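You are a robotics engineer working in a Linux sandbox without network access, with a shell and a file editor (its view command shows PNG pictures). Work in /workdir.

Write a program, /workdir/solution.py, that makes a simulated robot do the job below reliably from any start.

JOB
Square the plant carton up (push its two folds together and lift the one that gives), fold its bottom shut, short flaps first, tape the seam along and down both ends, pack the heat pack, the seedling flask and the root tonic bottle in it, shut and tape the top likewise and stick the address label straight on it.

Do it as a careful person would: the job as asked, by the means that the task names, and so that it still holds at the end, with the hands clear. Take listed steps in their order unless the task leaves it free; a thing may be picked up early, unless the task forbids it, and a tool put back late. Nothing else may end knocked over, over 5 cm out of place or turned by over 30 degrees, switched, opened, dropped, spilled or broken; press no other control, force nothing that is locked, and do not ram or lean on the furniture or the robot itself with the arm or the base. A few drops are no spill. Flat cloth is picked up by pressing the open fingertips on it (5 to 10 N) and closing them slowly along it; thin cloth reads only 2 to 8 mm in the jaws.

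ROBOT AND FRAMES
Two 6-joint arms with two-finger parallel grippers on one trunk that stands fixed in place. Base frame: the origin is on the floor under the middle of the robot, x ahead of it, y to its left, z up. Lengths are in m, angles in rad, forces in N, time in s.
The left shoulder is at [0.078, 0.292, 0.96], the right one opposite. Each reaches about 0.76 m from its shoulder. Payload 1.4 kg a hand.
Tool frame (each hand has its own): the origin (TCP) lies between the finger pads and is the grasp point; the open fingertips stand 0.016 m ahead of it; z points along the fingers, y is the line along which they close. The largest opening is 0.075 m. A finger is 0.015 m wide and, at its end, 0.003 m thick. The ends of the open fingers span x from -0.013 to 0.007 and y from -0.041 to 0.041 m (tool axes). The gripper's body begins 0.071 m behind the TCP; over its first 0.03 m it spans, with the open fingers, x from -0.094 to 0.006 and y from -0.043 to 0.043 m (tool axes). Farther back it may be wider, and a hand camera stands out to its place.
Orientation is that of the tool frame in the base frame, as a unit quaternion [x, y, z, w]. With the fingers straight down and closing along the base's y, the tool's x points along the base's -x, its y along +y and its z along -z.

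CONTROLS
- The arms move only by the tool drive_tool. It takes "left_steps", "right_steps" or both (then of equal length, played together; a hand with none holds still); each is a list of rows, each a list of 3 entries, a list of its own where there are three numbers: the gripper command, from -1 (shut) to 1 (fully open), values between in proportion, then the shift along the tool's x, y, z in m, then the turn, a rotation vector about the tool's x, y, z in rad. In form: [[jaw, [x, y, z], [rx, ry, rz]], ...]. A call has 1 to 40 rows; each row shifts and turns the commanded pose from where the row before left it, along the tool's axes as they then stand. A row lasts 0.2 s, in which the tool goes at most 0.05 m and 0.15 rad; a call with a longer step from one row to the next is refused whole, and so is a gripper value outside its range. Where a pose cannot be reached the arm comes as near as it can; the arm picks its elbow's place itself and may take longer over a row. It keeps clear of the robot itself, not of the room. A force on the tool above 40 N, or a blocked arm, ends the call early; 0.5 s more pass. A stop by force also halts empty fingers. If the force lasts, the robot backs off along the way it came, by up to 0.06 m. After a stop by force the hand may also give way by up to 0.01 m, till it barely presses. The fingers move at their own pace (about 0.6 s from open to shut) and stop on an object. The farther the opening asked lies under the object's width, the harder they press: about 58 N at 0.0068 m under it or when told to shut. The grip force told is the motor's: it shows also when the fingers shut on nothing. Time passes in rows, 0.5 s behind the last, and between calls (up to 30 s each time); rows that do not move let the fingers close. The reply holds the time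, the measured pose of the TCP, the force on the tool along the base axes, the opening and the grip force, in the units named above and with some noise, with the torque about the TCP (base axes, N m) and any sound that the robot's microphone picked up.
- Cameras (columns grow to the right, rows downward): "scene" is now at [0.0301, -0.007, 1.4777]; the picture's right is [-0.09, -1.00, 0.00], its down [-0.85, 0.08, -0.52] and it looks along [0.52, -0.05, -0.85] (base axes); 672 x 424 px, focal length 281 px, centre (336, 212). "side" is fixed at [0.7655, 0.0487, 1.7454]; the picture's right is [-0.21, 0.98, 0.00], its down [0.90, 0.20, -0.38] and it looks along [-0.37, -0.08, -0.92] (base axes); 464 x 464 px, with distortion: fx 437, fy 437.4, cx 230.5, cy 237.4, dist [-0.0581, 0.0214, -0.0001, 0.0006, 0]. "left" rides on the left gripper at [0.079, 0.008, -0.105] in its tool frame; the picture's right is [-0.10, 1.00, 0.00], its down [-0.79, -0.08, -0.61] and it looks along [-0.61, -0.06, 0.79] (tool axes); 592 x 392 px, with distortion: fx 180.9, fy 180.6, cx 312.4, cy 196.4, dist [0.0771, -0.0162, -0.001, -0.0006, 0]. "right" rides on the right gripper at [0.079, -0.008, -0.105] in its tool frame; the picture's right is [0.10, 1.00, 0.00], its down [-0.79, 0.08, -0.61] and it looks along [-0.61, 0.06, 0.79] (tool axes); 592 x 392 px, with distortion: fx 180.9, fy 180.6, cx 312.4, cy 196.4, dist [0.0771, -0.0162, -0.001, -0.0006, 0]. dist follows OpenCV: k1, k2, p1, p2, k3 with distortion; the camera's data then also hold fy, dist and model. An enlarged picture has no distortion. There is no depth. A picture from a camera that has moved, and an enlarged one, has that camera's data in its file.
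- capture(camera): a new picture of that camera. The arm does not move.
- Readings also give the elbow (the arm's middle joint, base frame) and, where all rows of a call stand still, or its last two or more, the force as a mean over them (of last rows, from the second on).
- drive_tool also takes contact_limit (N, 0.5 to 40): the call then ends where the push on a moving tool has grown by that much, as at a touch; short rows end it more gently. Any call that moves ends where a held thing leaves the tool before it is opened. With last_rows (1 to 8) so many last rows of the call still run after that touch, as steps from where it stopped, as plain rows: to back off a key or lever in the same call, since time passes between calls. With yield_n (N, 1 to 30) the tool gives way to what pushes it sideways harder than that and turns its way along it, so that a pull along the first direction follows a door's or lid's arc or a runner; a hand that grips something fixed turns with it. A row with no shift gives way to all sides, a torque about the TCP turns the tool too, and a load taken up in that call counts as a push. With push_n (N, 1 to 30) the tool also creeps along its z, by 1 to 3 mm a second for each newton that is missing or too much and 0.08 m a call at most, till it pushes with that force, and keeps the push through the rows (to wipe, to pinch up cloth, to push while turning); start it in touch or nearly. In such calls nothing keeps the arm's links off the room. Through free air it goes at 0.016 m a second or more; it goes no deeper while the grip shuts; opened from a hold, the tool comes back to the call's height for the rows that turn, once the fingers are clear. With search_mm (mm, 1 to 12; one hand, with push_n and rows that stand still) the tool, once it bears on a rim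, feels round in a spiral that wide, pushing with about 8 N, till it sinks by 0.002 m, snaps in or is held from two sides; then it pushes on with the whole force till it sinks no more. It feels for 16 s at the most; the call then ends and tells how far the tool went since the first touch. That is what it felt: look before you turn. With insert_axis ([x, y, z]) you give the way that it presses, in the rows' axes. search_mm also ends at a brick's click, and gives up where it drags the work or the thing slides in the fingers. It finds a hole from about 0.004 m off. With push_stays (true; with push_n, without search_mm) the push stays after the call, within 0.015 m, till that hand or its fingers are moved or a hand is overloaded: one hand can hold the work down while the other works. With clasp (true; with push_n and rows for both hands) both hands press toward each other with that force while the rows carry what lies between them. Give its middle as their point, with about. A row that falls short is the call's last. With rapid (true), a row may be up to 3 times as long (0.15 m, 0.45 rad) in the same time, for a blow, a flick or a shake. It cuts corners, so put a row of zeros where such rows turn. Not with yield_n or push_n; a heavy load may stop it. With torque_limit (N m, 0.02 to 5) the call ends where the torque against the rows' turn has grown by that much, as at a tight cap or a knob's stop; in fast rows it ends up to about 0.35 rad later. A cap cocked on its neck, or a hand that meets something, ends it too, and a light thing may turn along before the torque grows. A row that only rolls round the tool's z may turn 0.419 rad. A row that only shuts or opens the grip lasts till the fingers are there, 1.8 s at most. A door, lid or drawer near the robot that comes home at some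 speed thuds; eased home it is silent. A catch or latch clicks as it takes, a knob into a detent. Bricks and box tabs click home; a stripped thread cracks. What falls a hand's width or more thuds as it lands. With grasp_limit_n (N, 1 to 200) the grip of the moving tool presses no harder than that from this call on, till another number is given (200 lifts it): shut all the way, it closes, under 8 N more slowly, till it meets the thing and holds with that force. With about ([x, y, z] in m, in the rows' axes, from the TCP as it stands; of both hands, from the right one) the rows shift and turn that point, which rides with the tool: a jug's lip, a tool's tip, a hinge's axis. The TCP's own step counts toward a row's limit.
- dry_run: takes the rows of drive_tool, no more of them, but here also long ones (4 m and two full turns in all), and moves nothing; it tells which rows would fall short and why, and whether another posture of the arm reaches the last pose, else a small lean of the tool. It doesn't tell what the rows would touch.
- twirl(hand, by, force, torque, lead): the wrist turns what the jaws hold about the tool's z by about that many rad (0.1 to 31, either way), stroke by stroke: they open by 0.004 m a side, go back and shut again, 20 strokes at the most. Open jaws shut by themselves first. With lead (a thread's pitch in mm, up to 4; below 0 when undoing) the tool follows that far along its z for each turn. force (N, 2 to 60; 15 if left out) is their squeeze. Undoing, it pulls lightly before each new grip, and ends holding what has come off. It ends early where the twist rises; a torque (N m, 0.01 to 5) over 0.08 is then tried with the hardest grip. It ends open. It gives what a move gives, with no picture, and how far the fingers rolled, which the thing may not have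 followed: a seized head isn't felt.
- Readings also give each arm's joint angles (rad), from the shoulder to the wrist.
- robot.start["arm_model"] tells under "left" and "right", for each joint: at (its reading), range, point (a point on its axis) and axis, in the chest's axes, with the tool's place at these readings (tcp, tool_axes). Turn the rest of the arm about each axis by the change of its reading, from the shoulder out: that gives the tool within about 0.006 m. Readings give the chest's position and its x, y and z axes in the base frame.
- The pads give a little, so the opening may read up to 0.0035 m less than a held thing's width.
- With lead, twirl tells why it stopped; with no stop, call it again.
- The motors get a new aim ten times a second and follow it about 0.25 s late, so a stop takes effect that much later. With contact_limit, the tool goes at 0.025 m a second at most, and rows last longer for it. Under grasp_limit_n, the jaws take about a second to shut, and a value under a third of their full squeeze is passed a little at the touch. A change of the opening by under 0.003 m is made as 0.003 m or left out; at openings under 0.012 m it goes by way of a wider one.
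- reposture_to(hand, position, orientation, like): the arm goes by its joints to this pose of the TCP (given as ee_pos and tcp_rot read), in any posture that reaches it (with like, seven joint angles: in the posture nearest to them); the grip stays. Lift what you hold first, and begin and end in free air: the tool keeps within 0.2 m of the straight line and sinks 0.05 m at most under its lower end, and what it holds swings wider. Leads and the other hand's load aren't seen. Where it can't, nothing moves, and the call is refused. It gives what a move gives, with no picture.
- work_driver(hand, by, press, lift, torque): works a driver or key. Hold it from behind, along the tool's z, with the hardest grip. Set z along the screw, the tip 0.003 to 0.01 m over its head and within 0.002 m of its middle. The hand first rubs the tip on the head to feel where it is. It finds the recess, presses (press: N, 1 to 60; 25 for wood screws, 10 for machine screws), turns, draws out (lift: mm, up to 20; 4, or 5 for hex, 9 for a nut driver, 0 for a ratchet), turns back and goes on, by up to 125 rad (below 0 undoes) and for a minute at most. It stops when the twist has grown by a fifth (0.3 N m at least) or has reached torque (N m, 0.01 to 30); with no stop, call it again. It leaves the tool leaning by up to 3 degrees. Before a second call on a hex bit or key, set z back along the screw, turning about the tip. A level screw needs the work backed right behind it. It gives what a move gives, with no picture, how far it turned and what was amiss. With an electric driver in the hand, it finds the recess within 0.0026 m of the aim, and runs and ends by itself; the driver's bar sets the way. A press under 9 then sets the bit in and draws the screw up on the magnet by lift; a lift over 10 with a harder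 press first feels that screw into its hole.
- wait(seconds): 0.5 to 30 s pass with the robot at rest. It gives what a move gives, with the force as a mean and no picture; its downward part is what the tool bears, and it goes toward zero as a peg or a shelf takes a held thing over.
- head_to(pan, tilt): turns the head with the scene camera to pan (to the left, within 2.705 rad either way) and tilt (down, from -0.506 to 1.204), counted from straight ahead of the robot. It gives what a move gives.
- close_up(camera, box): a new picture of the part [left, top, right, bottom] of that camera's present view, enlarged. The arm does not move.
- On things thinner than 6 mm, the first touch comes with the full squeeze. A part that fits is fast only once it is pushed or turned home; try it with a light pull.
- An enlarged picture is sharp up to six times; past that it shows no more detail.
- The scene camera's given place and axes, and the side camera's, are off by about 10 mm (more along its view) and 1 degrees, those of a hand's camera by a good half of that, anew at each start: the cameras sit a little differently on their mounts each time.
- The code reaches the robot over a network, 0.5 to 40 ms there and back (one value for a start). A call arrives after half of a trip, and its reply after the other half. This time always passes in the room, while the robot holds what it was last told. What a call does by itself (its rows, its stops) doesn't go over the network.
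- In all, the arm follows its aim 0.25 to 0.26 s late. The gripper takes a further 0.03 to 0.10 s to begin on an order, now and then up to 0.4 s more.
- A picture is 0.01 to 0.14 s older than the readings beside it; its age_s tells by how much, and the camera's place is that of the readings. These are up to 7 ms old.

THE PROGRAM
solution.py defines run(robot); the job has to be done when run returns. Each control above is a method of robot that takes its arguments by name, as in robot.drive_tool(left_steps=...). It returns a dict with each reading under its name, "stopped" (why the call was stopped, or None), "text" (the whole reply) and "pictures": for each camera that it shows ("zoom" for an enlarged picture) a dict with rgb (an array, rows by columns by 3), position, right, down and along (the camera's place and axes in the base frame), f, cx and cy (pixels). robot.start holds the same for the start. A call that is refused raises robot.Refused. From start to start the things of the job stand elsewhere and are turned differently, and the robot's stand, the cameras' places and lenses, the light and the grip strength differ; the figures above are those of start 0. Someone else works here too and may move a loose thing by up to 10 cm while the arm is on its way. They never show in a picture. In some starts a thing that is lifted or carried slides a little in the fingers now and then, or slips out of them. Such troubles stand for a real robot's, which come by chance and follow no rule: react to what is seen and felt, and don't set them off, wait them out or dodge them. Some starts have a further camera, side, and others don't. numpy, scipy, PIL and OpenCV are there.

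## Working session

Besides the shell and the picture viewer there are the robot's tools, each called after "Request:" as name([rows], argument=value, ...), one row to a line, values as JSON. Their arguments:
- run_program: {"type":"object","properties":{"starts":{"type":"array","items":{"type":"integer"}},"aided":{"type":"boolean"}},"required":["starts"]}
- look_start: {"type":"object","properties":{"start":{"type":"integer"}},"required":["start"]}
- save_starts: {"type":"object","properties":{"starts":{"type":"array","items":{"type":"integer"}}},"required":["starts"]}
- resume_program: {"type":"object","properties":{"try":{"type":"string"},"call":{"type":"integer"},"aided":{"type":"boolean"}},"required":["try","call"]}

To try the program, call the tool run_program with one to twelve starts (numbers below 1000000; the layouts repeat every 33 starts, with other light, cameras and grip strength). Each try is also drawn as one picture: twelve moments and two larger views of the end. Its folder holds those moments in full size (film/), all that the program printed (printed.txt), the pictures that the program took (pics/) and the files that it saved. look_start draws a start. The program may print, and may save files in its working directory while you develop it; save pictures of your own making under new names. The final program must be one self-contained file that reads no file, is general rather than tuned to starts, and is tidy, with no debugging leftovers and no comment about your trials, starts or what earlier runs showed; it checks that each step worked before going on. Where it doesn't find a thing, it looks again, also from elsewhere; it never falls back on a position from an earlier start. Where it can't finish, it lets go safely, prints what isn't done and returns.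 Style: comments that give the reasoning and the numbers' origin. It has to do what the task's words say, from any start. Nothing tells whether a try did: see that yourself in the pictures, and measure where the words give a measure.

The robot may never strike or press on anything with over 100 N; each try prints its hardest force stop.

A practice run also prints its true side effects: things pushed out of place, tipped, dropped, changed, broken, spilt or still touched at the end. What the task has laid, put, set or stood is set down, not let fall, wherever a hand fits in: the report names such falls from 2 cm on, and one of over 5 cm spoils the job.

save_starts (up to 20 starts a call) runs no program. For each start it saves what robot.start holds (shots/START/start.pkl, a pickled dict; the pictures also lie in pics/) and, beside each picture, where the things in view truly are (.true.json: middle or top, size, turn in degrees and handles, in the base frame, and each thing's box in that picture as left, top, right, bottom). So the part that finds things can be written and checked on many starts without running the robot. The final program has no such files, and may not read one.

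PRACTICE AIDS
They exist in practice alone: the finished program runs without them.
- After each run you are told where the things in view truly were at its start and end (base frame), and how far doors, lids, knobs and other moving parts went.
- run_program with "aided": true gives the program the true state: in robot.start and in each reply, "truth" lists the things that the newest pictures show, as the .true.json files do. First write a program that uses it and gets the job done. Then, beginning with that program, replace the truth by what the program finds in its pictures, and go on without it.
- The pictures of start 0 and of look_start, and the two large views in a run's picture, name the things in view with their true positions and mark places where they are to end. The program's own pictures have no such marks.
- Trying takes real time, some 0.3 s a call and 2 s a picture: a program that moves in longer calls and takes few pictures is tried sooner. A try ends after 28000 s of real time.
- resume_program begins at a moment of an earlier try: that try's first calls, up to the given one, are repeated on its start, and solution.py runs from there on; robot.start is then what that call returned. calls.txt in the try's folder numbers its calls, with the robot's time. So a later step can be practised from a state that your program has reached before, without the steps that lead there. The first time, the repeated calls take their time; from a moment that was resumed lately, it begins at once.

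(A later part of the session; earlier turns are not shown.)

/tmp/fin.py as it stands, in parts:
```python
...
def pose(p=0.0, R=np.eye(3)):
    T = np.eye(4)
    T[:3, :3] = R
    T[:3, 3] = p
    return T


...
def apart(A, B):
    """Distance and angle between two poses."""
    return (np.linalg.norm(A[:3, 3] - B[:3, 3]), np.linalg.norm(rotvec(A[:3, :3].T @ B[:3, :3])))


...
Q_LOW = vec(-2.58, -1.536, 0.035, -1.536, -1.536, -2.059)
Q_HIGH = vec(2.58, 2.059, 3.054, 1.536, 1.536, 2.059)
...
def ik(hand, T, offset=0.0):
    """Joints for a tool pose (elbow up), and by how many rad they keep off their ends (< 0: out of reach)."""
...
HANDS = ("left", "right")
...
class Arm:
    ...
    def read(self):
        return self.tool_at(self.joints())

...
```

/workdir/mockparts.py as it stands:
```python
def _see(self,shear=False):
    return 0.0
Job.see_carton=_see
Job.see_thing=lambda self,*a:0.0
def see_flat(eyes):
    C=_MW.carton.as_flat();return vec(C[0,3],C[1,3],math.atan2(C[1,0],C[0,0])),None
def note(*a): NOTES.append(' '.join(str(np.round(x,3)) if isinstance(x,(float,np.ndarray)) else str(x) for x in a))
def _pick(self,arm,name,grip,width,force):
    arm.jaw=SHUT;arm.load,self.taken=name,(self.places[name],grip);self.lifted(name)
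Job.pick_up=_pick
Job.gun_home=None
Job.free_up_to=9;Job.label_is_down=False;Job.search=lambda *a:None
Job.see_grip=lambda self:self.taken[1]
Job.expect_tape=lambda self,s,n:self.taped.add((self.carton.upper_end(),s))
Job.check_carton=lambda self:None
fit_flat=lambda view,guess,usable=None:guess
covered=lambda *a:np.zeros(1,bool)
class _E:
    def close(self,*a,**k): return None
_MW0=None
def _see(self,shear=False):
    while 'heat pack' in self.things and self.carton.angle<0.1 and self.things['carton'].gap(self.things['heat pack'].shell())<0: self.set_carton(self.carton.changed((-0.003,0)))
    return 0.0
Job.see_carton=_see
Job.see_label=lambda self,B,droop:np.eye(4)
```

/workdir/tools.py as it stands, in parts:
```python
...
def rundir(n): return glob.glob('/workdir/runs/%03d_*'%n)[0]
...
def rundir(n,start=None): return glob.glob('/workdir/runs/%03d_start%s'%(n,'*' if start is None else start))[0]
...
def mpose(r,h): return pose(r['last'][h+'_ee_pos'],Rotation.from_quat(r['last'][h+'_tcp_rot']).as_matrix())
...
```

```bash
cd /workdir; cat src/b_rig.py | sed -n 1,178p
```

```text
# ------------------------------------------------------------------- motion

HANDS = ("left", "right")
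OPEN, SHUT, PINCH = 1.0, -1.0, -0.96       # the last leaves 0.0015 m, less than the card's thickness
MAX_OPENING = 0.075
TIP = 0.016                                 # the fingertips' place along the tool's z
STIFFNESS = vec(80, 80, 80, 12, 12, 12)     # N m per rad: each joint's torque over its lag, from the readings
LAG = vec(0.004, 0.011, 0.009, 0.010, 0.010, 0.008)     # rad by which friction holds each joint back
MOST_GIVE = vec(0.098, 0.31)                # m and rad: a tool that stands farther short of its command counts as blocked


class Mishap(Exception):
    """A step did not work, but may do so when it is tried again from a new look."""


def jaw_for(width):
    return float(np.clip(2 * width / MAX_OPENING - 1, -1, 1))


def line(A, B, step=0.03, turn=0.12):
    """Poses from A (left out) to B, no more than step (m) and turn (rad) apart."""
    d, a = apart(A, B)
    n = max(1, math.ceil(max(d / step, a / turn) - 1e-6))
    return [blend(A, B, (i + 1) / n) for i in range(n)]


def through(A, ways, step=0.03, turn=0.12):
    out = []
    for B in ways:
        out += line(A, B, step, turn)
        A = B
    return out


class Arm:
    """One arm, steered by true tool poses in the base frame.

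    The motors' readings differ from true poses by the joints' zero offsets and a shift of the whole arm.
    The joints are soft springs with friction, so the command is the aim plus what each joint will lag by:
    its friction, the load's weight and the push that is wanted.
    """

    def __init__(self, rig, hand):
        self.rig, self.hand = rig, hand
        self.offset, self.shift = np.zeros(6), np.zeros(3)
        self.jaw = jaw_for(self.opening())
        self.weight, self.weight_at = 0.0, np.zeros(3)
        self.push_at = vec(0, 0, TIP)       # where in the tool frame a push acts
        self.load = None                    # the name of what the jaws hold
        self.told, self.told_is_sure = self.motor_pose(), True
        self.restart()

    def restart(self):
        """Aim at where the arm is, with no push, as at the start and after a stop."""
        self.aim = self.read()
        self.lead, self.trim = np.zeros(6), np.zeros(6)
        self.push = np.zeros(3)

    def confirm_told(self):
        """In free air: give the commanded pose outright, for after a stop it is only known roughly."""
        if not self.told_is_sure:
            self.rig.call("reposture_to", hand=self.hand, position=self.told[:3, 3].tolist(),
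                          orientation=Rotation.from_matrix(self.told[:3, :3]).as_quat().tolist())
            self.told_is_sure = True

    def motor_pose(self):
        reply = self.rig.reply
        return pose(reply[self.hand + "_ee_pos"], Rotation.from_quat(reply[self.hand + "_tcp_rot"]).as_matrix())

    def joints(self):
        return ik(self.hand, self.motor_pose())[0]

    def tool_at(self, q):
        return shifted(fk(self.hand, q + self.offset), self.shift)

    def read(self):
        return self.tool_at(self.joints())

    def solve(self, T):
        """The motors' angles for a true pose, and their margin to the joints' ends."""
        q, margin = ik(self.hand, shifted(T, -self.shift), self.offset)
        return q - self.offset, margin

    def margin(self, T):
        return self.solve(T)[1]

    def set_offset(self, offset, shift):
        q = self.solve(self.aim)[0]
        self.offset, self.shift = offset, shift
        self.aim = self.tool_at(q)

    def opening(self):
        return self.rig.reply[self.hand + "_opening"]

    def force(self):
        return np.array(self.rig.reply[self.hand + "_contact_force"])

    def is_squeezing(self):
        """Jaws that are told to stop just short of shut press only if something is between them."""
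        return self.rig.reply[self.hand + "_gripper_force"] > 3

    def is_false_alarm(self, stop, poses, row):
        """Empty fingers that lose touch with something pass for having lost it, and an arm that sags under the gun for blocked."""
        if "blocked" in stop:
            return self.load == "gun" and not self.push.any() and row == len(poses[self]) - 1 and apart(self.motor_pose(), poses[self][row])[0] < 0.11
        return "held thing" in stop and self.load is None and self.jaw != PINCH

    def command(self, T, push):
        """Take T as the next aim; returns the motor pose to ask for."""
        q = self.solve(T)[0]
        change = q - self.solve(self.aim)[0]
        self.aim = T
        self.lead = np.clip(self.lead + 10 * change, -LAG, LAG)
        self.trim = self.trim * math.exp(-np.linalg.norm(change) / 0.5)     # a trim holds near its posture only
        tool, points, axes = chain(self.hand, q + self.offset)
        moment = (np.cross(apply(tool, self.push_at) - points, push)
                  + np.cross(apply(tool, self.weight_at) - points, self.weight * UP))
        give = np.sum(axes * moment, 1) / STIFFNESS
        give += self.lead + self.trim
        q = q + give / max(1.0, *(apart(tool, fk(self.hand, q + self.offset + give)) / MOST_GIVE))
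        return fk(self.hand, np.clip(q, Q_LOW + 0.005, Q_HIGH - 0.005))

    def move(self, *ways, step=0.03, turn=0.12, push=None, **options):
        """Along straight lines; the push (N, base axes) changes evenly to the one given, or to none."""
        return self.rig.play({self: through(self.aim, ways, step, turn)}, {self: push}, **options)

    def move_by(self, d, **options):
        return self.move(shifted(self.aim, d), **options)

    def arc(self, T, start=None):
        """The path to T that is straight in the joints; unlike a straight line it never leaves their range."""
        a, b = self.solve(self.aim if start is None else start)[0], self.solve(T)[0]
        fine = [self.tool_at(a + (b - a) * s) for s in np.linspace(0, 1, 21)]
        worst = np.max([apart(A, B) for A, B in zip(fine, fine[1:])], axis=0)
        n = max(1, math.ceil(20 * max(worst[0] / 0.035, worst[1] / 0.11)))
        return [self.tool_at(a + (b - a) * (i + 1) / n) for i in range(n)]

    def swing(self, T):
        return self.rig.play({self: self.arc(T)})

    def grip(self, jaw, force=None):
        self.jaw = jaw
        options = {} if force is None else {"grasp_limit_n": force}
        self.rig.play({self: [self.aim]}, {self: self.push}, **options)
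        return self.opening()

    def settle(self, tolerance=0.001, tries=4):
        """In free air: trim each joint until the tool reads its aim. If it does not follow, it touches something."""
        before = math.inf
        for _ in range(tries):
            d, a = apart(self.read(), self.aim)
            if d < tolerance and a < 12 * tolerance or d > max(0.007, 0.8 * before):
                break
            before = d
            error = self.solve(self.aim)[0] - self.joints()
            off = np.abs(error) > tolerance * vec(1, 1, 1, 2, 2, 5)
            self.lead = np.where(off, 0.8 * LAG * np.sign(error), self.lead)
            self.trim = np.clip(self.trim + np.where(off, error, 0) * 0.9, -0.1, 0.1)
            self.rig.play({self: [self.aim]}, {self: self.push})


class Rig:
    """The robot with its two arms and its last readings."""

    def __init__(self, robot):
        self.robot = robot
        self.reply = robot.start
        self.left, self.right = self.arms = [Arm(self, hand) for hand in HANDS]

    def arm(self, hand):
        return self.left if hand == "left" else self.right

    def call(self, name, **args):
        reply = getattr(self.robot, name)(**args)
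        if "left_ee_pos" in reply:
            self.reply = reply
        return reply
```

```bash
cd /workdir; cat > /tmp/bl.py <<'E'
exec(open('tools.py').read())
s=int(sys.argv[2]);rec={r['n']:r for r in pickle.load(open(rundir(int(sys.argv[1]),s)+'/rec.pkl','rb'))}
for n in map(int,sys.argv[3:]):
    r=rec[n];L=r['last'];q=ik('left',mpose(r,'left'))[0]
    rows=r['args'].get('left_steps',[]);d=np.sum([x[1] for x in rows],0) if rows else 0;a=np.sum([x[2] for x in rows],0) if rows else 0
    print(n,r['name'],len(rows),np.round(d,3),np.round(a,2),'q',q.round(2),'F',L['left_contact_force'],str(r['r'].get('stopped'))[:60])
print(Q_LOW,Q_HIGH)
E
python3 /tmp/bl.py 140 249 522 523 524 525 526 527 528 529 530 531 1100 1101 1102 1103 1104 1105; grep -n "\[52[0-9]\]\|\[53[0-4]\]\|call 52" runs/140_start249/log.txt | cut -c1-250
```

```text
522 drive_tool 4 [ 0.081 -0.021  0.08 ] [0.02 0.01 0.01] q [-1.1  -0.51  2.62 -0.62  0.02  0.2 ] F [1.8, 1.8, 0.0] None
523 capture 0 0 0 q [-1.1  -0.51  2.62 -0.62  0.02  0.2 ] F [1.8, 1.8, 0.0] None
524 drive_tool 2 [ 0.003 -0.001  0.053] [-0.    0.01 -0.01] q [-1.1  -0.28  2.47 -0.69  0.03  0.2 ] F [-1.8, 7.5, -6.2] None
525 drive_tool 1 [-0.004 -0.001  0.   ] [-0.02 -0.01 -0.01] q [-1.13 -0.27  2.47 -0.7   0.07  0.2 ] F [-0.1, 3.7, -3.4] None
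526 drive_tool 1 [-0.012  0.004 -0.001] [ 0.01 -0.03  0.  ] q [-1.12 -0.27  2.48 -0.61  0.06  0.19] F [-0.7, -0.2, -1.1] stopped in row 1 (left hand): the arm was blocked; the comma
527 reposture_to 0 0 0 q [-1.12 -0.28  2.46 -0.69  0.06  0.21] F [-0.4, -2.7, -8.8] None
528 drive_tool 0 0 0 q [-1.12 -0.28  2.46 -0.69  0.06  0.21] F [-0.4, -1.6, -7.0] None
529 drive_tool 4 [0.009 0.019 0.   ] [0.01 0.01 0.03] q [-1.04 -0.29  2.47 -0.69 -0.03  0.21] F [-2.2, 1.4, -6.3] None
530 drive_tool 1 [0.006 0.009 0.002] [-0.03  0.02  0.04] q [-1.03 -0.28  2.47 -0.69 -0.03  0.22] F [-3.4, 4.1, -4.4] None
531 drive_tool 1 [0.003 0.015 0.   ] [-0.03  0.01  0.05] q [-1.02 -0.27  2.48 -0.6  -0.06  0.2 ] F [0.0, 0.2, -0.1] stopped in row 1 (left hand): the arm was blocked; the comma
1100 drive_tool 23 [ 0.255 -0.19  -0.085] [0.94 0.29 0.13] q [-1.09 -0.24  2.84 -1.09  0.08  0.2 ] F [0.8, 1.0, -4.9] None
1101 capture 0 0 0 q [-1.09 -0.24  2.84 -1.09  0.08  0.2 ] F [0.8, 1.0, -4.9] None
1102 drive_tool 2 [ 0.008 -0.003  0.057] [ 0.    0.04 -0.01] q [-1.09 -0.04  2.63 -1.07  0.07  0.2 ] F [-1.8, 5.9, -2.3] None
1103 drive_tool 1 [-0.014  0.006 -0.   ] [-0.03 -0.03 -0.  ] q [-1.09 -0.05  2.63 -1.05  0.08  0.2 ] F [1.2, 0.8, -9.2] None
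1104 drive_tool 4 [ 0.01   0.017 -0.003] [0.02 0.01 0.03] q [-1.02 -0.06  2.63 -1.05  0.01  0.21] F [-1.5, -0.9, -2.9] None
1105 drive_tool 1 [0.001 0.01  0.009] [-0.04 -0.    0.04] q [-1.02 -0.03  2.62 -0.97  0.01  0.22] F [-0.7, 0.3, -1.6] stopped in row 1 (left hand): the arm was blocked; the comma
[-2.58  -1.536  0.035 -1.536 -1.536 -2.059] [2.58  2.059 3.054 1.536 1.536 2.059]
261:[520] carton False [0.4426 0.0362 0.871 ] 90.0 [35329] fill 0.986 off 0.0130
262:[520] dragged 0.013008606262392197 28.14591559026165 [ 0.0441  0.0095 -0.0049]
263:[523] grip [-0.0003  0.     -0.0096] roller [ 0.0006 -0.      0.0054] share 0.36
265:  !! call 526 drive_tool stopped in row 1 (left hand): the arm was blocked; the commanded pose is now the measured one []
266:[529] steer [-0.1255 -0.052   0.1396  0.      0.    ] [-0.1238  0.0014 -0.0499] None
267:[530] steer [-0.1255 -0.052   0.1396  2.      0.    ] [-0.1206  0.0013 -0.0514] None
269:[534] MISHAP stopped in row 1 (left hand): the arm was blocked; the commanded pose is now the measured one
```

```bash
cd /workdir; cat > /tmp/bl.py <<'E'
exec(open('tools.py').read())
s=int(sys.argv[2]);rec=pickle.load(open(rundir(int(sys.argv[1]),s)+'/rec.pkl','rb'));a,b=int(sys.argv[3]),int(sys.argv[4]);h=sys.argv[5] if len(sys.argv)>5 else 'left'
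T=None;prev=None
for r in rec:
    M=mpose(r,h)
    if T is None: T=M
    if r['name']=='reposture_to' and r['args']['hand']==h: T=pose(r['args']['position'],Rotation.from_quat(r['args']['orientation']).as_matrix())
    rows=r['args'].get(h+'_steps',[]) if r['name']=='drive_tool' else []
    st=r['r'].get('stopped');m=re.match(r'stopped in row (\d+)',st or '')
    for x in rows[:int(m[1])] if m else rows: T=T@pose(x[1],Rotation.from_rotvec(x[2]).as_matrix())
    if a<=r['n']<=b and r['name']!='capture':
        print(r['n'],r['name'][:5],len(rows),'d %.3f a %.2f'%apart(T,M),'dq',(ik(h,T)[0]-ik(h,M)[0]).round(2),'q',ik(h,M)[0].round(2),'t %.1f'%r['last']['time'],(st or '')[11:50])
    if st: T=M
E
python3 /tmp/bl.py 140 249 522 531; python3 /tmp/bl.py 140 249 1102 1105;python3 /tmp/bl.py 140 249 1228 1234;  python3 /tmp/bl.py 140 242 672 680; grep -n "^ *53[01] \|^ *526 " runs/140_start249/calls.txt | cut -c1-400
```

```text
522 drive 4 d 0.035 a 0.13 dq [-0.02 -0.01 -0.01 -0.11  0.03  0.01] q [-1.1  -0.51  2.62 -0.62  0.02  0.2 ] t 862.4 
524 drive 2 d 0.045 a 0.14 dq [-0.01 -0.01 -0.04 -0.1   0.02  0.01] q [-1.1  -0.28  2.47 -0.69  0.03  0.2 ] t 863.7 
525 drive 1 d 0.047 a 0.15 dq [-0.   -0.01 -0.04 -0.09  0.01 -0.  ] q [-1.13 -0.27  2.47 -0.7   0.07  0.2 ] t 864.5 
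526 drive 1 d 0.086 a 0.28 dq [ 0.01 -0.04 -0.05 -0.19 -0.01  0.01] q [-1.12 -0.27  2.48 -0.61  0.06  0.19] t 865.7 row 1 (left hand): the arm was blocked;
527 repos 0 d 0.056 a 0.17 dq [ 0.01 -0.03 -0.04 -0.1  -0.01 -0.01] q [-1.12 -0.28  2.46 -0.69  0.06  0.21] t 866.4 
528 drive 0 d 0.056 a 0.17 dq [ 0.01 -0.03 -0.03 -0.1  -0.01 -0.01] q [-1.12 -0.28  2.46 -0.69  0.06  0.21] t 867.7 
529 drive 4 d 0.049 a 0.15 dq [ 0.   -0.02 -0.04 -0.1  -0.01  0.  ] q [-1.04 -0.29  2.47 -0.69 -0.03  0.21] t 869.0 
530 drive 1 d 0.049 a 0.16 dq [ 0.01 -0.01 -0.04 -0.1   0.02  0.03] q [-1.03 -0.28  2.47 -0.69 -0.03  0.22] t 869.8 
531 drive 1 d 0.086 a 0.30 dq [ 0.03 -0.01 -0.05 -0.2   0.06  0.09] q [-1.02 -0.27  2.48 -0.6  -0.06  0.2 ] t 871.1 row 1 (left hand): the arm was blocked;
1102 drive 2 d 0.039 a 0.11 dq [ 0.01 -0.02 -0.04 -0.05 -0.01 -0.  ] q [-1.09 -0.04  2.63 -1.07  0.07  0.2 ] t 1839.0 
1103 drive 1 d 0.053 a 0.15 dq [ 0.01 -0.05 -0.04 -0.06  0.   -0.  ] q [-1.09 -0.05  2.63 -1.05  0.08  0.2 ] t 1839.8 
1104 drive 4 d 0.045 a 0.14 dq [ 0.01 -0.04 -0.03 -0.07 -0.02  0.  ] q [-1.02 -0.06  2.63 -1.05  0.01  0.21] t 1841.1 
1105 drive 1 d 0.078 a 0.25 dq [ 0.02 -0.03 -0.05 -0.16  0.01  0.03] q [-1.02 -0.03  2.62 -0.97  0.01  0.22] t 1842.4 row 1 (left hand): the arm was blocked;
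1228 drive 4 d 0.048 a 0.15 dq [-0.   -0.02 -0.04 -0.09  0.    0.  ] q [-0.97 -0.03  2.59 -1.05 -0.04  0.21] t 2075.7 
1229 drive 1 d 0.045 a 0.15 dq [ 0.01 -0.03 -0.02 -0.09  0.01  0.02] q [-0.97 -0.03  2.59 -1.05 -0.02  0.23] t 2076.4 
1230 drive 2 d 0.051 a 0.18 dq [ 0.02 -0.01 -0.04 -0.1   0.06  0.06] q [-0.95 -0.03  2.59 -1.04 -0.07  0.23] t 2077.4 
1231 drive 1 d 0.060 a 0.22 dq [ 0.03 -0.02 -0.03 -0.11  0.08  0.1 ] q [-0.95 -0.03  2.59 -1.05 -0.06  0.23] t 2078.2 
1232 drive 4 d 0.069 a 0.24 dq [ 0.03 -0.04 -0.04 -0.11  0.08  0.1 ] q [-0.95 -0.09  2.55 -0.95 -0.06  0.24] t 2079.5 
1233 drive 3 d 0.070 a 0.24 dq [ 0.03 -0.04 -0.04 -0.11  0.08  0.1 ] q [-0.95 -0.12  2.52 -0.89 -0.06  0.24] t 2080.6 
1234 drive 3 d 0.102 a 0.36 dq [ 0.03 -0.05 -0.06 -0.19  0.1   0.13] q [-0.95 -0.14  2.5  -0.73 -0.08  0.2 ] t 2082.2 row 3 (left hand): the arm was blocked;
672 drive 2 d 0.037 a 0.12 dq [-0.01  0.   -0.04 -0.08  0.01  0.01] q [-1.02 -0.08  2.67 -1.   -0.03  0.12] t 1145.9 
673 drive 1 d 0.043 a 0.14 dq [-0.02  0.   -0.04 -0.11  0.02  0.01] q [-1.02 -0.08  2.66 -0.99 -0.04  0.12] t 1146.7 
674 drive 1 d 0.043 a 0.15 dq [-0.01  0.01 -0.04 -0.12  0.03  0.  ] q [-1.02 -0.08  2.65 -0.99 -0.03  0.12] t 1147.4 
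675 drive 4 d 0.045 a 0.15 dq [-0.01 -0.   -0.04 -0.1   0.    0.01] q [-0.95 -0.06  2.65 -1.01 -0.11  0.12] t 1148.7 
676 drive 1 d 0.046 a 0.16 dq [-0.    0.   -0.04 -0.11  0.03  0.04] q [-0.95 -0.06  2.65 -1.   -0.1   0.13] t 1149.5 
677 drive 1 d 0.053 a 0.19 dq [ 0.02 -0.   -0.04 -0.12  0.05  0.07] q [-0.94 -0.05  2.64 -1.01 -0.11  0.13] t 1150.2 
678 drive 1 d 0.062 a 0.24 dq [ 0.02 -0.   -0.04 -0.13  0.08  0.11] q [-0.93 -0.05  2.64 -1.   -0.13  0.14] t 1151.0 
679 drive 4 d 0.067 a 0.25 dq [ 0.02 -0.02 -0.04 -0.12  0.08  0.11] q [-0.93 -0.12  2.6  -0.91 -0.13  0.13] t 1152.3 
680 drive 3 d 0.067 a 0.25 dq [ 0.02 -0.03 -0.05 -0.11  0.08  0.11] q [-0.93 -0.16  2.58 -0.85 -0.13  0.13] t 1153.4 
526:526 865.7 s drive_tool
530:530 869.8 s drive_tool
531:531 871.1 s drive_tool
```

```bash
cd /workdir; cat > /tmp/bt.py <<'E'
exec(open('tools.py').read())
rec={r['n']:r for r in pickle.load(open(rundir(140,249)+'/rec.pkl','rb'))}
for n in (530,531):
    r=rec[n];print({k:v for k,v in r['r'].items() if k not in('truth',)});print({k:v for k,v in r['last'].items() if 'right' in k or 'elbow' in k})
E
python3 /tmp/bt.py | cut -c1-1500; grep -c "was blocked" runs/1[23]*/log.txt runs/140*/log.txt | grep -v ":0"; ls runs/140_start249/s_*mishap*
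```

```text
{'stopped': None, 'text': "time: 869.8\nleft_ee_pos: [0.2819, -0.0619, 1.0962]\nleft_tcp_rot: [0.406, 0.545, -0.299, 0.67]\nleft_contact_force: [-3.4, 4.1, -4.4]\nleft_wrist_torque: [-0.09, 0.23, 0.06]\nleft_opening: 0.0217\nleft_gripper_force: 58.1\nleft_joint angles: [1.033, -0.279, 0.0, 2.468, -0.693, 1.545, -0.218]\nleft_elbow: [0.0331, 0.3449, 1.2141]\nright_ee_pos: [0.4815, 0.0513, 0.9435]\nright_tcp_rot: [0.621, -0.524, -0.451, -0.368]\nright_contact_force: [-0.6, 2.6, 14.2]\nright_wrist_torque: [0.27, 0.16, 0.11]\nright_opening: 0.0749\nright_gripper_force: 0.4\nright_joint angles: [0.44, 0.773, 0.0, 1.241, 0.49, 0.412, -0.874]\nright_elbow: [0.2449, -0.2131, 1.1488]\nleft joints allow a turn about the tool's z of: [1.745, -2.269]\nchest position: [-0.0001, -0.0, 0.96]\nchest axes: [[1.0, 0.0, 0.0002], [0.0, 1.0, 0.0], [-0.0002, 0.0, 1.0]]\nhead pan, tilt: [0.099, 0.998]\nstops so far: 1", 'time': 869.8, 'left_ee_pos': [0.2819, -0.0619, 1.0962], 'left_tcp_rot': [0.406, 0.545, -0.299, 0.67], 'left_contact_force': [-3.4, 4.1, -4.4], 'left_wrist_torque': [-0.09, 0.23, 0.06], 'left_opening': 0.0217, 'left_gripper_force': 58.1, 'left_joint angles': [1.033, -0.279, 0.0, 2.468, -0.693, 1.545, -0.218], 'left_elbow': [0.0331, 0.3449, 1.2141], 'right_ee_pos': [0.4815, 0.0513, 0.9435], 'right_tcp_rot': [0.621, -0.524, -0.451, -0.368], 'right_contact_force': [-0.6, 2.6, 14.2], 'right_wrist_torque': [0.27, 0.16, 0.11], 'right_opening': 0.0749, 'right_gripper_force': 0.4, 'right_jo
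{'left_elbow': [0.0331, 0.3449, 1.2141], 'right_ee_pos': [0.4815, 0.0513, 0.9435], 'right_tcp_rot': [0.621, -0.524, -0.451, -0.368], 'right_contact_force': [-0.6, 2.6, 14.2], 'right_wrist_torque': [0.27, 0.16, 0.11], 'right_opening': 0.0749, 'right_gripper_force': 0.4, 'right_joint angles': [0.44, 0.773, 0.0, 1.241, 0.49, 0.412, -0.874], 'right_elbow': [0.2449, -0.2131, 1.1488]}
{'stopped': 'stopped in row 1 (left hand): the arm was blocked; the commanded pose is now the measured one', 'text': "time: 871.1\nleft_ee_pos: [0.2783, -0.0604, 1.0639]\nleft_tcp_rot: [0.432, 0.578, -0.297, 0.625]\nleft_contact_force: [0.0, 0.2, -0.1]\nleft_wrist_torque: [-0.1, -0.01, -0.05]\nleft_opening: 0.0217\nleft_gripper_force: 58.6\nleft_joint angles: [1.023, -0.267, 0.0, 2.475, -0.595, 1.508, -0.201]\nleft_elbow: [0.034, 0.3419, 1.215]\nright_ee_pos: [0.4807, 0.0598, 0.9637]\nright_tcp_rot: [0.626, -0.48, -0.471, -0.395]\nright_contact_force: [-0.7, 0.9, 1.5]\nright_wrist_torque: [0.2, -0.12, 0.12]\nright_opening: 0.0745\nright_gripper_force: 0.1\nright_joint angles: [0.44, 0.764, 0.0, 1.237, 0.426, 0.33, -0.873]\nright_elbow: [0.2431, -0.214, 1.1512]\nleft joints allow a turn about the tool's z of: [1.745, -2.269]\nchest position: [0.0001, -0.0, 0.96]\nchest axes: [[1.0, 0.0, 0.0001], [0.0, 1.0, 0.0], [-0.0001, 0.0, 1.0]]\nhead pan, tilt: [0.099, 0.998]\nheard: rip, snap\nstops so far: 2\nstopped in row 1 (left hand): the arm was blocked; the commanded pose is now the measured one", 'time': 871.1, 'left_ee_pos': [0.2783, -0.0604, 1.0639], 'left_tcp_rot': [0.432, 0.578, -0.297, 0.625], 'left_contact_force': [0.0, 0.2, -0.1], 'left_wrist_torque': [-0.1, -0.01, -0.05], 'left_opening': 0.0217, 'left_gripper_force': 58.6, 'left_joint angles': [1.023, -0.267, 0.0, 2.475, -0.595, 1.508, -0.201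], 'left_elbow': [0.034, 0.3419, 1.215], 'right_ee_pos': [0.4807, 0.0598, 0.9637]
{'left_elbow': [0.034, 0.3419, 1.215], 'right_ee_pos': [0.4807, 0.0598, 0.9637], 'right_tcp_rot': [0.626, -0.48, -0.471, -0.395], 'right_contact_force': [-0.7, 0.9, 1.5], 'right_wrist_torque': [0.2, -0.12, 0.12], 'right_opening': 0.0745, 'right_gripper_force': 0.1, 'right_joint angles': [0.44, 0.764, 0.0, 1.237, 0.426, 0.33, -0.873], 'right_elbow': [0.2431, -0.214, 1.1512]}
runs/122_start181/log.txt:9
runs/128_start216/log.txt:6
runs/129_start216/log.txt:4
runs/130_start216/log.txt:7
runs/131_start216/log.txt:2
runs/140_start247/log.txt:11
runs/140_start249/log.txt:33
runs/140_start249/s_1109_mishap.png
runs/140_start249/s_1174_mishap.png
runs/140_start249/s_1238_mishap.png
runs/140_start249/s_1324_mishap.png
runs/140_start249/s_1383_mishap.png
runs/140_start249/s_1446_mishap.png
runs/140_start249/s_1511_mishap.png
runs/140_start249/s_249_mishap.png
runs/140_start249/s_292_mishap.png
runs/140_start249/s_535_mishap.png
runs/140_start249/s_622_mishap.png
runs/140_start249/s_704_mishap.png
```

```bash
cd /workdir; cat > /tmp/bl2.py <<'E'
exec(open('tools.py').read())
def scan(R):
    rec=pickle.load(open(R+'/rec.pkl','rb'));T={};out=[];P={}
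    for r in rec:
        st=r['r'].get('stopped');m=re.match(r'stopped in row (\d+)',st or '');row={}
        for h in HANDS:
            M=mpose(r,h);T.setdefault(h,M);P.setdefault(h,M)
            if r['name']=='reposture_to' and r['args']['hand']==h: T[h]=pose(r['args']['position'],Rotation.from_quat(r['args']['orientation']).as_matrix())
            rows=r['args'].get(h+'_steps',[]) if r['name']=='drive_tool' else [];T0=T[h]
            for x in rows[:int(m[1])] if m else rows: T[h]=T[h]@pose(x[1],Rotation.from_rotvec(x[2]).as_matrix())
            row[h]=(len(rows),apart(T0,P[h]),apart(T[h],M),apart(T0,T[h]),M[:3,3],r['last'][h+'_opening'],T[h][:3,3])
            if st: T[h]=M
            P[h]=M
        out.append((r['n'],st,row))
    return out
if __name__=='__main__':
  for R in ('122_start181','128_start216','130_start216','140_start247','140_start249'):
    for n,st,row in scan('runs/'+R):
        if st and 'blocked' in st:
            l,r=row['left'],row['right']
            print(R[-3:],n,st[15:24],l[0],'before %.3f %.2f after %.3f %.2f move %.3f %.2f'%(*l[1],*l[2],*l[3]),l[4].round(2),'o%.0f'%(l[5]*1000),'| R %.3f %.2f'%r[1],r[4].round(2))
E
python3 /tmp/bl2.py
```

```text
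181 614 16 (left  32 before 1.117 2.03 after 0.753 2.21 move 0.463 1.68 [0.59 0.58 0.91] o22 | R 0.004 0.02 [ 0.25 -0.53  1.  ]
181 658 18 (right 0 before 0.024 0.07 after 0.034 0.11 move 0.000 0.00 [0.13 0.72 0.88] o22 | R 0.089 0.24 [0.53 0.06 0.9 ]
181 711 1 (right  0 before 0.024 0.06 after 0.034 0.11 move 0.000 0.00 [0.14 0.72 0.88] o22 | R 0.045 0.13 [0.54 0.06 0.92]
181 760 2 (right  0 before 0.025 0.07 after 0.034 0.11 move 0.000 0.00 [0.13 0.73 0.87] o22 | R 0.070 0.20 [0.56 0.08 0.94]
216 799 24 (left  24 before 0.039 0.17 after 0.079 0.27 move 0.334 0.93 [ 0.27 -0.07  1.05] o22 | R 0.092 0.30 [0.48 0.06 0.96]
216 811 1 (left h 1 before 0.018 0.05 after 0.045 0.14 move 0.000 0.00 [ 0.2  -0.03  1.18] o22 | R 0.006 0.02 [ 0.26 -0.54  1.01]
216 814 1 (left h 1 before 0.000 0.00 after 0.046 0.16 move 0.033 0.11 [ 0.2  -0.03  1.16] o22 | R 0.000 0.00 [ 0.26 -0.54  1.01]
216 787 40 (left  40 before 0.215 1.90 after 1.066 1.98 move 0.882 3.14 [ 0.3  -0.09  1.24] o22 | R 0.001 0.00 [ 0.27 -0.54  1.  ]
216 791 1 (left h 1 before 0.046 0.16 after 0.077 0.26 move 0.000 0.00 [ 0.23 -0.1   1.16] o22 | R 0.005 0.01 [ 0.26 -0.54  1.  ]
216 794 1 (left h 1 before 0.050 0.16 after 0.080 0.27 move 0.000 0.00 [ 0.23 -0.09  1.16] o22 | R 0.004 0.01 [ 0.26 -0.54  1.  ]
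216 797 1 (left h 1 before 0.056 0.17 after 0.085 0.28 move 0.000 0.00 [ 0.23 -0.09  1.15] o22 | R 0.004 0.01 [ 0.26 -0.54  1.  ]
216 807 1 (left h 1 before 0.048 0.16 after 0.081 0.27 move 0.000 0.00 [ 0.23 -0.1   1.16] o22 | R 0.002 0.01 [ 0.26 -0.54  1.  ]
216 810 1 (left h 1 before 0.051 0.16 after 0.082 0.27 move 0.000 0.00 [ 0.23 -0.09  1.15] o22 | R 0.002 0.01 [ 0.26 -0.54  1.  ]
216 813 1 (left h 1 before 0.058 0.18 after 0.088 0.29 move 0.000 0.00 [ 0.23 -0.09  1.15] o22 | R 0.002 0.01 [ 0.26 -0.54  1.  ]
247 449 13 (left  31 before 0.013 0.06 after 0.100 0.24 move 0.393 1.37 [0.63 0.49 0.99] o22 | R 0.005 0.02 [ 0.25 -0.54  1.01]
247 456 1 (left h 19 before 0.072 0.20 after 0.111 0.24 move 0.035 0.13 [0.62 0.5  0.9 ] o22 | R 0.000 0.00 [ 0.25 -0.54  1.01]
247 458 and): the 0 before 0.000 0.00 after 0.123 0.33 move 0.000 0.00 [0.57 0.49 0.79] o22 | R 0.000 0.00 [ 0.25 -0.54  1.01]
247 462 1 (left h 1 before 0.027 0.08 after 0.146 0.37 move 0.005 0.12 [0.59 0.49 0.79] o22 | R 0.000 0.00 [ 0.25 -0.54  1.01]
247 467 and): the 0 before 0.000 0.00 after 0.008 0.09 move 0.000 0.00 [0.55 0.46 0.78] o22 | R 0.000 0.00 [ 0.25 -0.54  1.01]
247 468 1 (left h 1 before 0.000 0.00 after 0.025 0.12 move 0.025 0.07 [0.54 0.47 0.79] o22 | R 0.000 0.00 [ 0.25 -0.53  1.01]
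247 469 and): the 0 before 0.024 0.21 after 0.023 0.28 move 0.000 0.00 [0.54 0.47 0.79] o22 | R 0.000 0.00 [ 0.25 -0.53  1.01]
247 470 1 (left h 0 before 0.000 0.00 after 0.003 0.05 move 0.000 0.00 [0.54 0.47 0.79] o22 | R 0.000 0.00 [ 0.25 -0.53  1.01]
249 526 1 (left h 1 before 0.047 0.15 after 0.086 0.28 move 0.013 0.03 [ 0.26 -0.07  1.06] o22 | R 0.093 0.29 [0.48 0.06 0.96]
249 531 1 (left h 1 before 0.049 0.16 after 0.086 0.30 move 0.016 0.06 [ 0.28 -0.06  1.06] o22 | R 0.091 0.29 [0.48 0.06 0.96]
249 537 1 (left h 1 before 0.022 0.05 after 0.046 0.14 move 0.016 0.09 [ 0.22 -0.    1.19] o22 | R 0.015 0.10 [0.49 0.06 1.05]
249 607 1 (left h 1 before 0.048 0.16 after 0.085 0.28 move 0.011 0.04 [ 0.26 -0.07  1.07] o22 | R 0.093 0.29 [0.49 0.06 0.96]
249 611 4 (left h 4 before 0.053 0.16 after 0.079 0.26 move 0.021 0.03 [ 0.28 -0.06  1.07] o22 | R 0.091 0.29 [0.48 0.06 0.96]
249 618 3 (left h 3 before 0.065 0.23 after 0.097 0.34 move 0.010 0.00 [ 0.28 -0.06  1.1 ] o22 | R 0.090 0.28 [0.48 0.05 0.96]
249 684 40 (left  40 before 0.023 0.06 after 0.067 0.25 move 0.719 2.76 [0.22 0.06 1.12] o22 | R 0.093 0.29 [0.49 0.06 0.96]
249 689 1 (left h 1 before 0.042 0.13 after 0.079 0.27 move 0.011 0.05 [ 0.27 -0.07  1.06] o22 | R 0.091 0.28 [0.48 0.06 0.96]
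249 692 1 (left h 1 before 0.048 0.15 after 0.087 0.28 move 0.011 0.03 [ 0.27 -0.07  1.07] o22 | R 0.091 0.27 [0.49 0.05 0.96]
249 700 4 (left h 4 before 0.060 0.22 after 0.099 0.35 move 0.025 0.01 [ 0.28 -0.06  1.08] o22 | R 0.090 0.27 [0.48 0.05 0.96]
249 706 1 (left h 1 before 0.023 0.05 after 0.048 0.15 move 0.016 0.10 [ 0.23 -0.01  1.21] o22 | R 0.019 0.10 [0.49 0.05 1.04]
249 776 40 (left  40 before 0.022 0.06 after 0.066 0.25 move 0.732 2.76 [0.23 0.05 1.12] o22 | R 0.093 0.29 [0.48 0.06 0.96]
249 1105 1 (left h 1 before 0.045 0.14 after 0.078 0.25 move 0.013 0.06 [ 0.29 -0.06  0.99] o22 | R 0.091 0.26 [0.5  0.06 0.89]
249 1161 40 (left  40 before 0.024 0.06 after 0.072 0.29 move 0.664 2.70 [0.36 0.19 1.17] o22 | R 0.092 0.27 [0.5  0.07 0.89]
249 1170 1 (left h 1 before 0.046 0.15 after 0.078 0.27 move 0.011 0.06 [ 0.3  -0.05  1.  ] o22 | R 0.091 0.28 [0.5  0.07 0.89]
249 1176 1 (left h 1 before 0.025 0.05 after 0.050 0.14 move 0.014 0.09 [0.25 0.   1.12] o22 | R 0.017 0.10 [0.5  0.07 0.97]
249 1221 40 (left  40 before 0.023 0.06 after 0.074 0.29 move 0.674 2.72 [0.37 0.2  1.17] o22 | R 0.092 0.26 [0.51 0.06 0.89]
249 1234 3 (left h 3 before 0.070 0.24 after 0.102 0.36 move 0.014 0.00 [ 0.31 -0.06  1.03] o22 | R 0.090 0.26 [0.51 0.06 0.89]
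249 1367 40 (left  40 before 0.025 0.07 after 0.070 0.28 move 0.686 2.76 [0.37 0.2  1.18] o22 | R 0.093 0.27 [0.52 0.06 0.88]
249 1379 3 (left h 3 before 0.070 0.26 after 0.103 0.37 move 0.014 0.00 [ 0.31 -0.05  1.02] o22 | R 0.092 0.27 [0.52 0.06 0.88]
249 1442 3 (left h 3 before 0.070 0.25 after 0.103 0.37 move 0.013 0.00 [ 0.31 -0.06  1.03] o22 | R 0.093 0.27 [0.52 0.06 0.88]
249 1499 1 (left h 1 before 0.048 0.15 after 0.081 0.27 move 0.006 0.02 [ 0.29 -0.07  1.  ] o22 | R 0.093 0.27 [0.52 0.06 0.88]
249 1507 4 (left h 4 before 0.071 0.25 after 0.104 0.37 move 0.015 0.00 [ 0.31 -0.05  1.02] o22 | R 0.091 0.27 [0.52 0.06 0.88]
```

```bash
cd /workdir && ls src exp | head -80 && wc -l src/*.py
```

```text
exp:
all.py
b1.py
b2.py
b3.py
b4.py
blk.py
blk2.py
c1.py
c2.py
c5.py
d1.py
deb.py
e1.py
e10.py
e11.py
e12.py
e13.py
e14.py
e15.py
e16.py
e17.py
e18.py
e19.py
e2.py
e20.py
e21.py
e22.py
e23.py
e24.py
e25.py
e26.py
e27.py
e28.py
e29.py
e3.py
e30.py
e31.py
e32.py
e33.py
e34.py
e35.py
e36.py
e37.py
e38.py
e39.py
e4.py
e40.py
e41.py
e42.py
e43.py
e44.py
e45.py
e46.py
e47.py
e48.py
e49.py
e5.py
e50.py
e51.py
e52.py
e6.py
e7.py
e8.py
e9.py
g10.py
g9.py
grip.py
gunkin.py
h1.py
h2.py
h3.py
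h4.py
k0.py
k1.py
k10.py
k11.py
k12.py
k13.py
k14.py
   135 src/a_kin.py
   251 src/b_rig.py
   202 src/c_see.py
   101 src/d_room.py
   121 src/dev.py
   173 src/e_cal.py
   165 src/f_carton.py
   160 src/f_things.py
   124 src/g_job.py
   153 src/g_look.py
   232 src/h_hold.py
   112 src/h_i_turn.py
   263 src/h_square.py
   132 src/j_fold.py
   313 src/k_tape.py
   257 src/l_pack.py
   147 src/m_label.py
   149 src/x_job.py
    13 src/z_run.py
  3203 total
```

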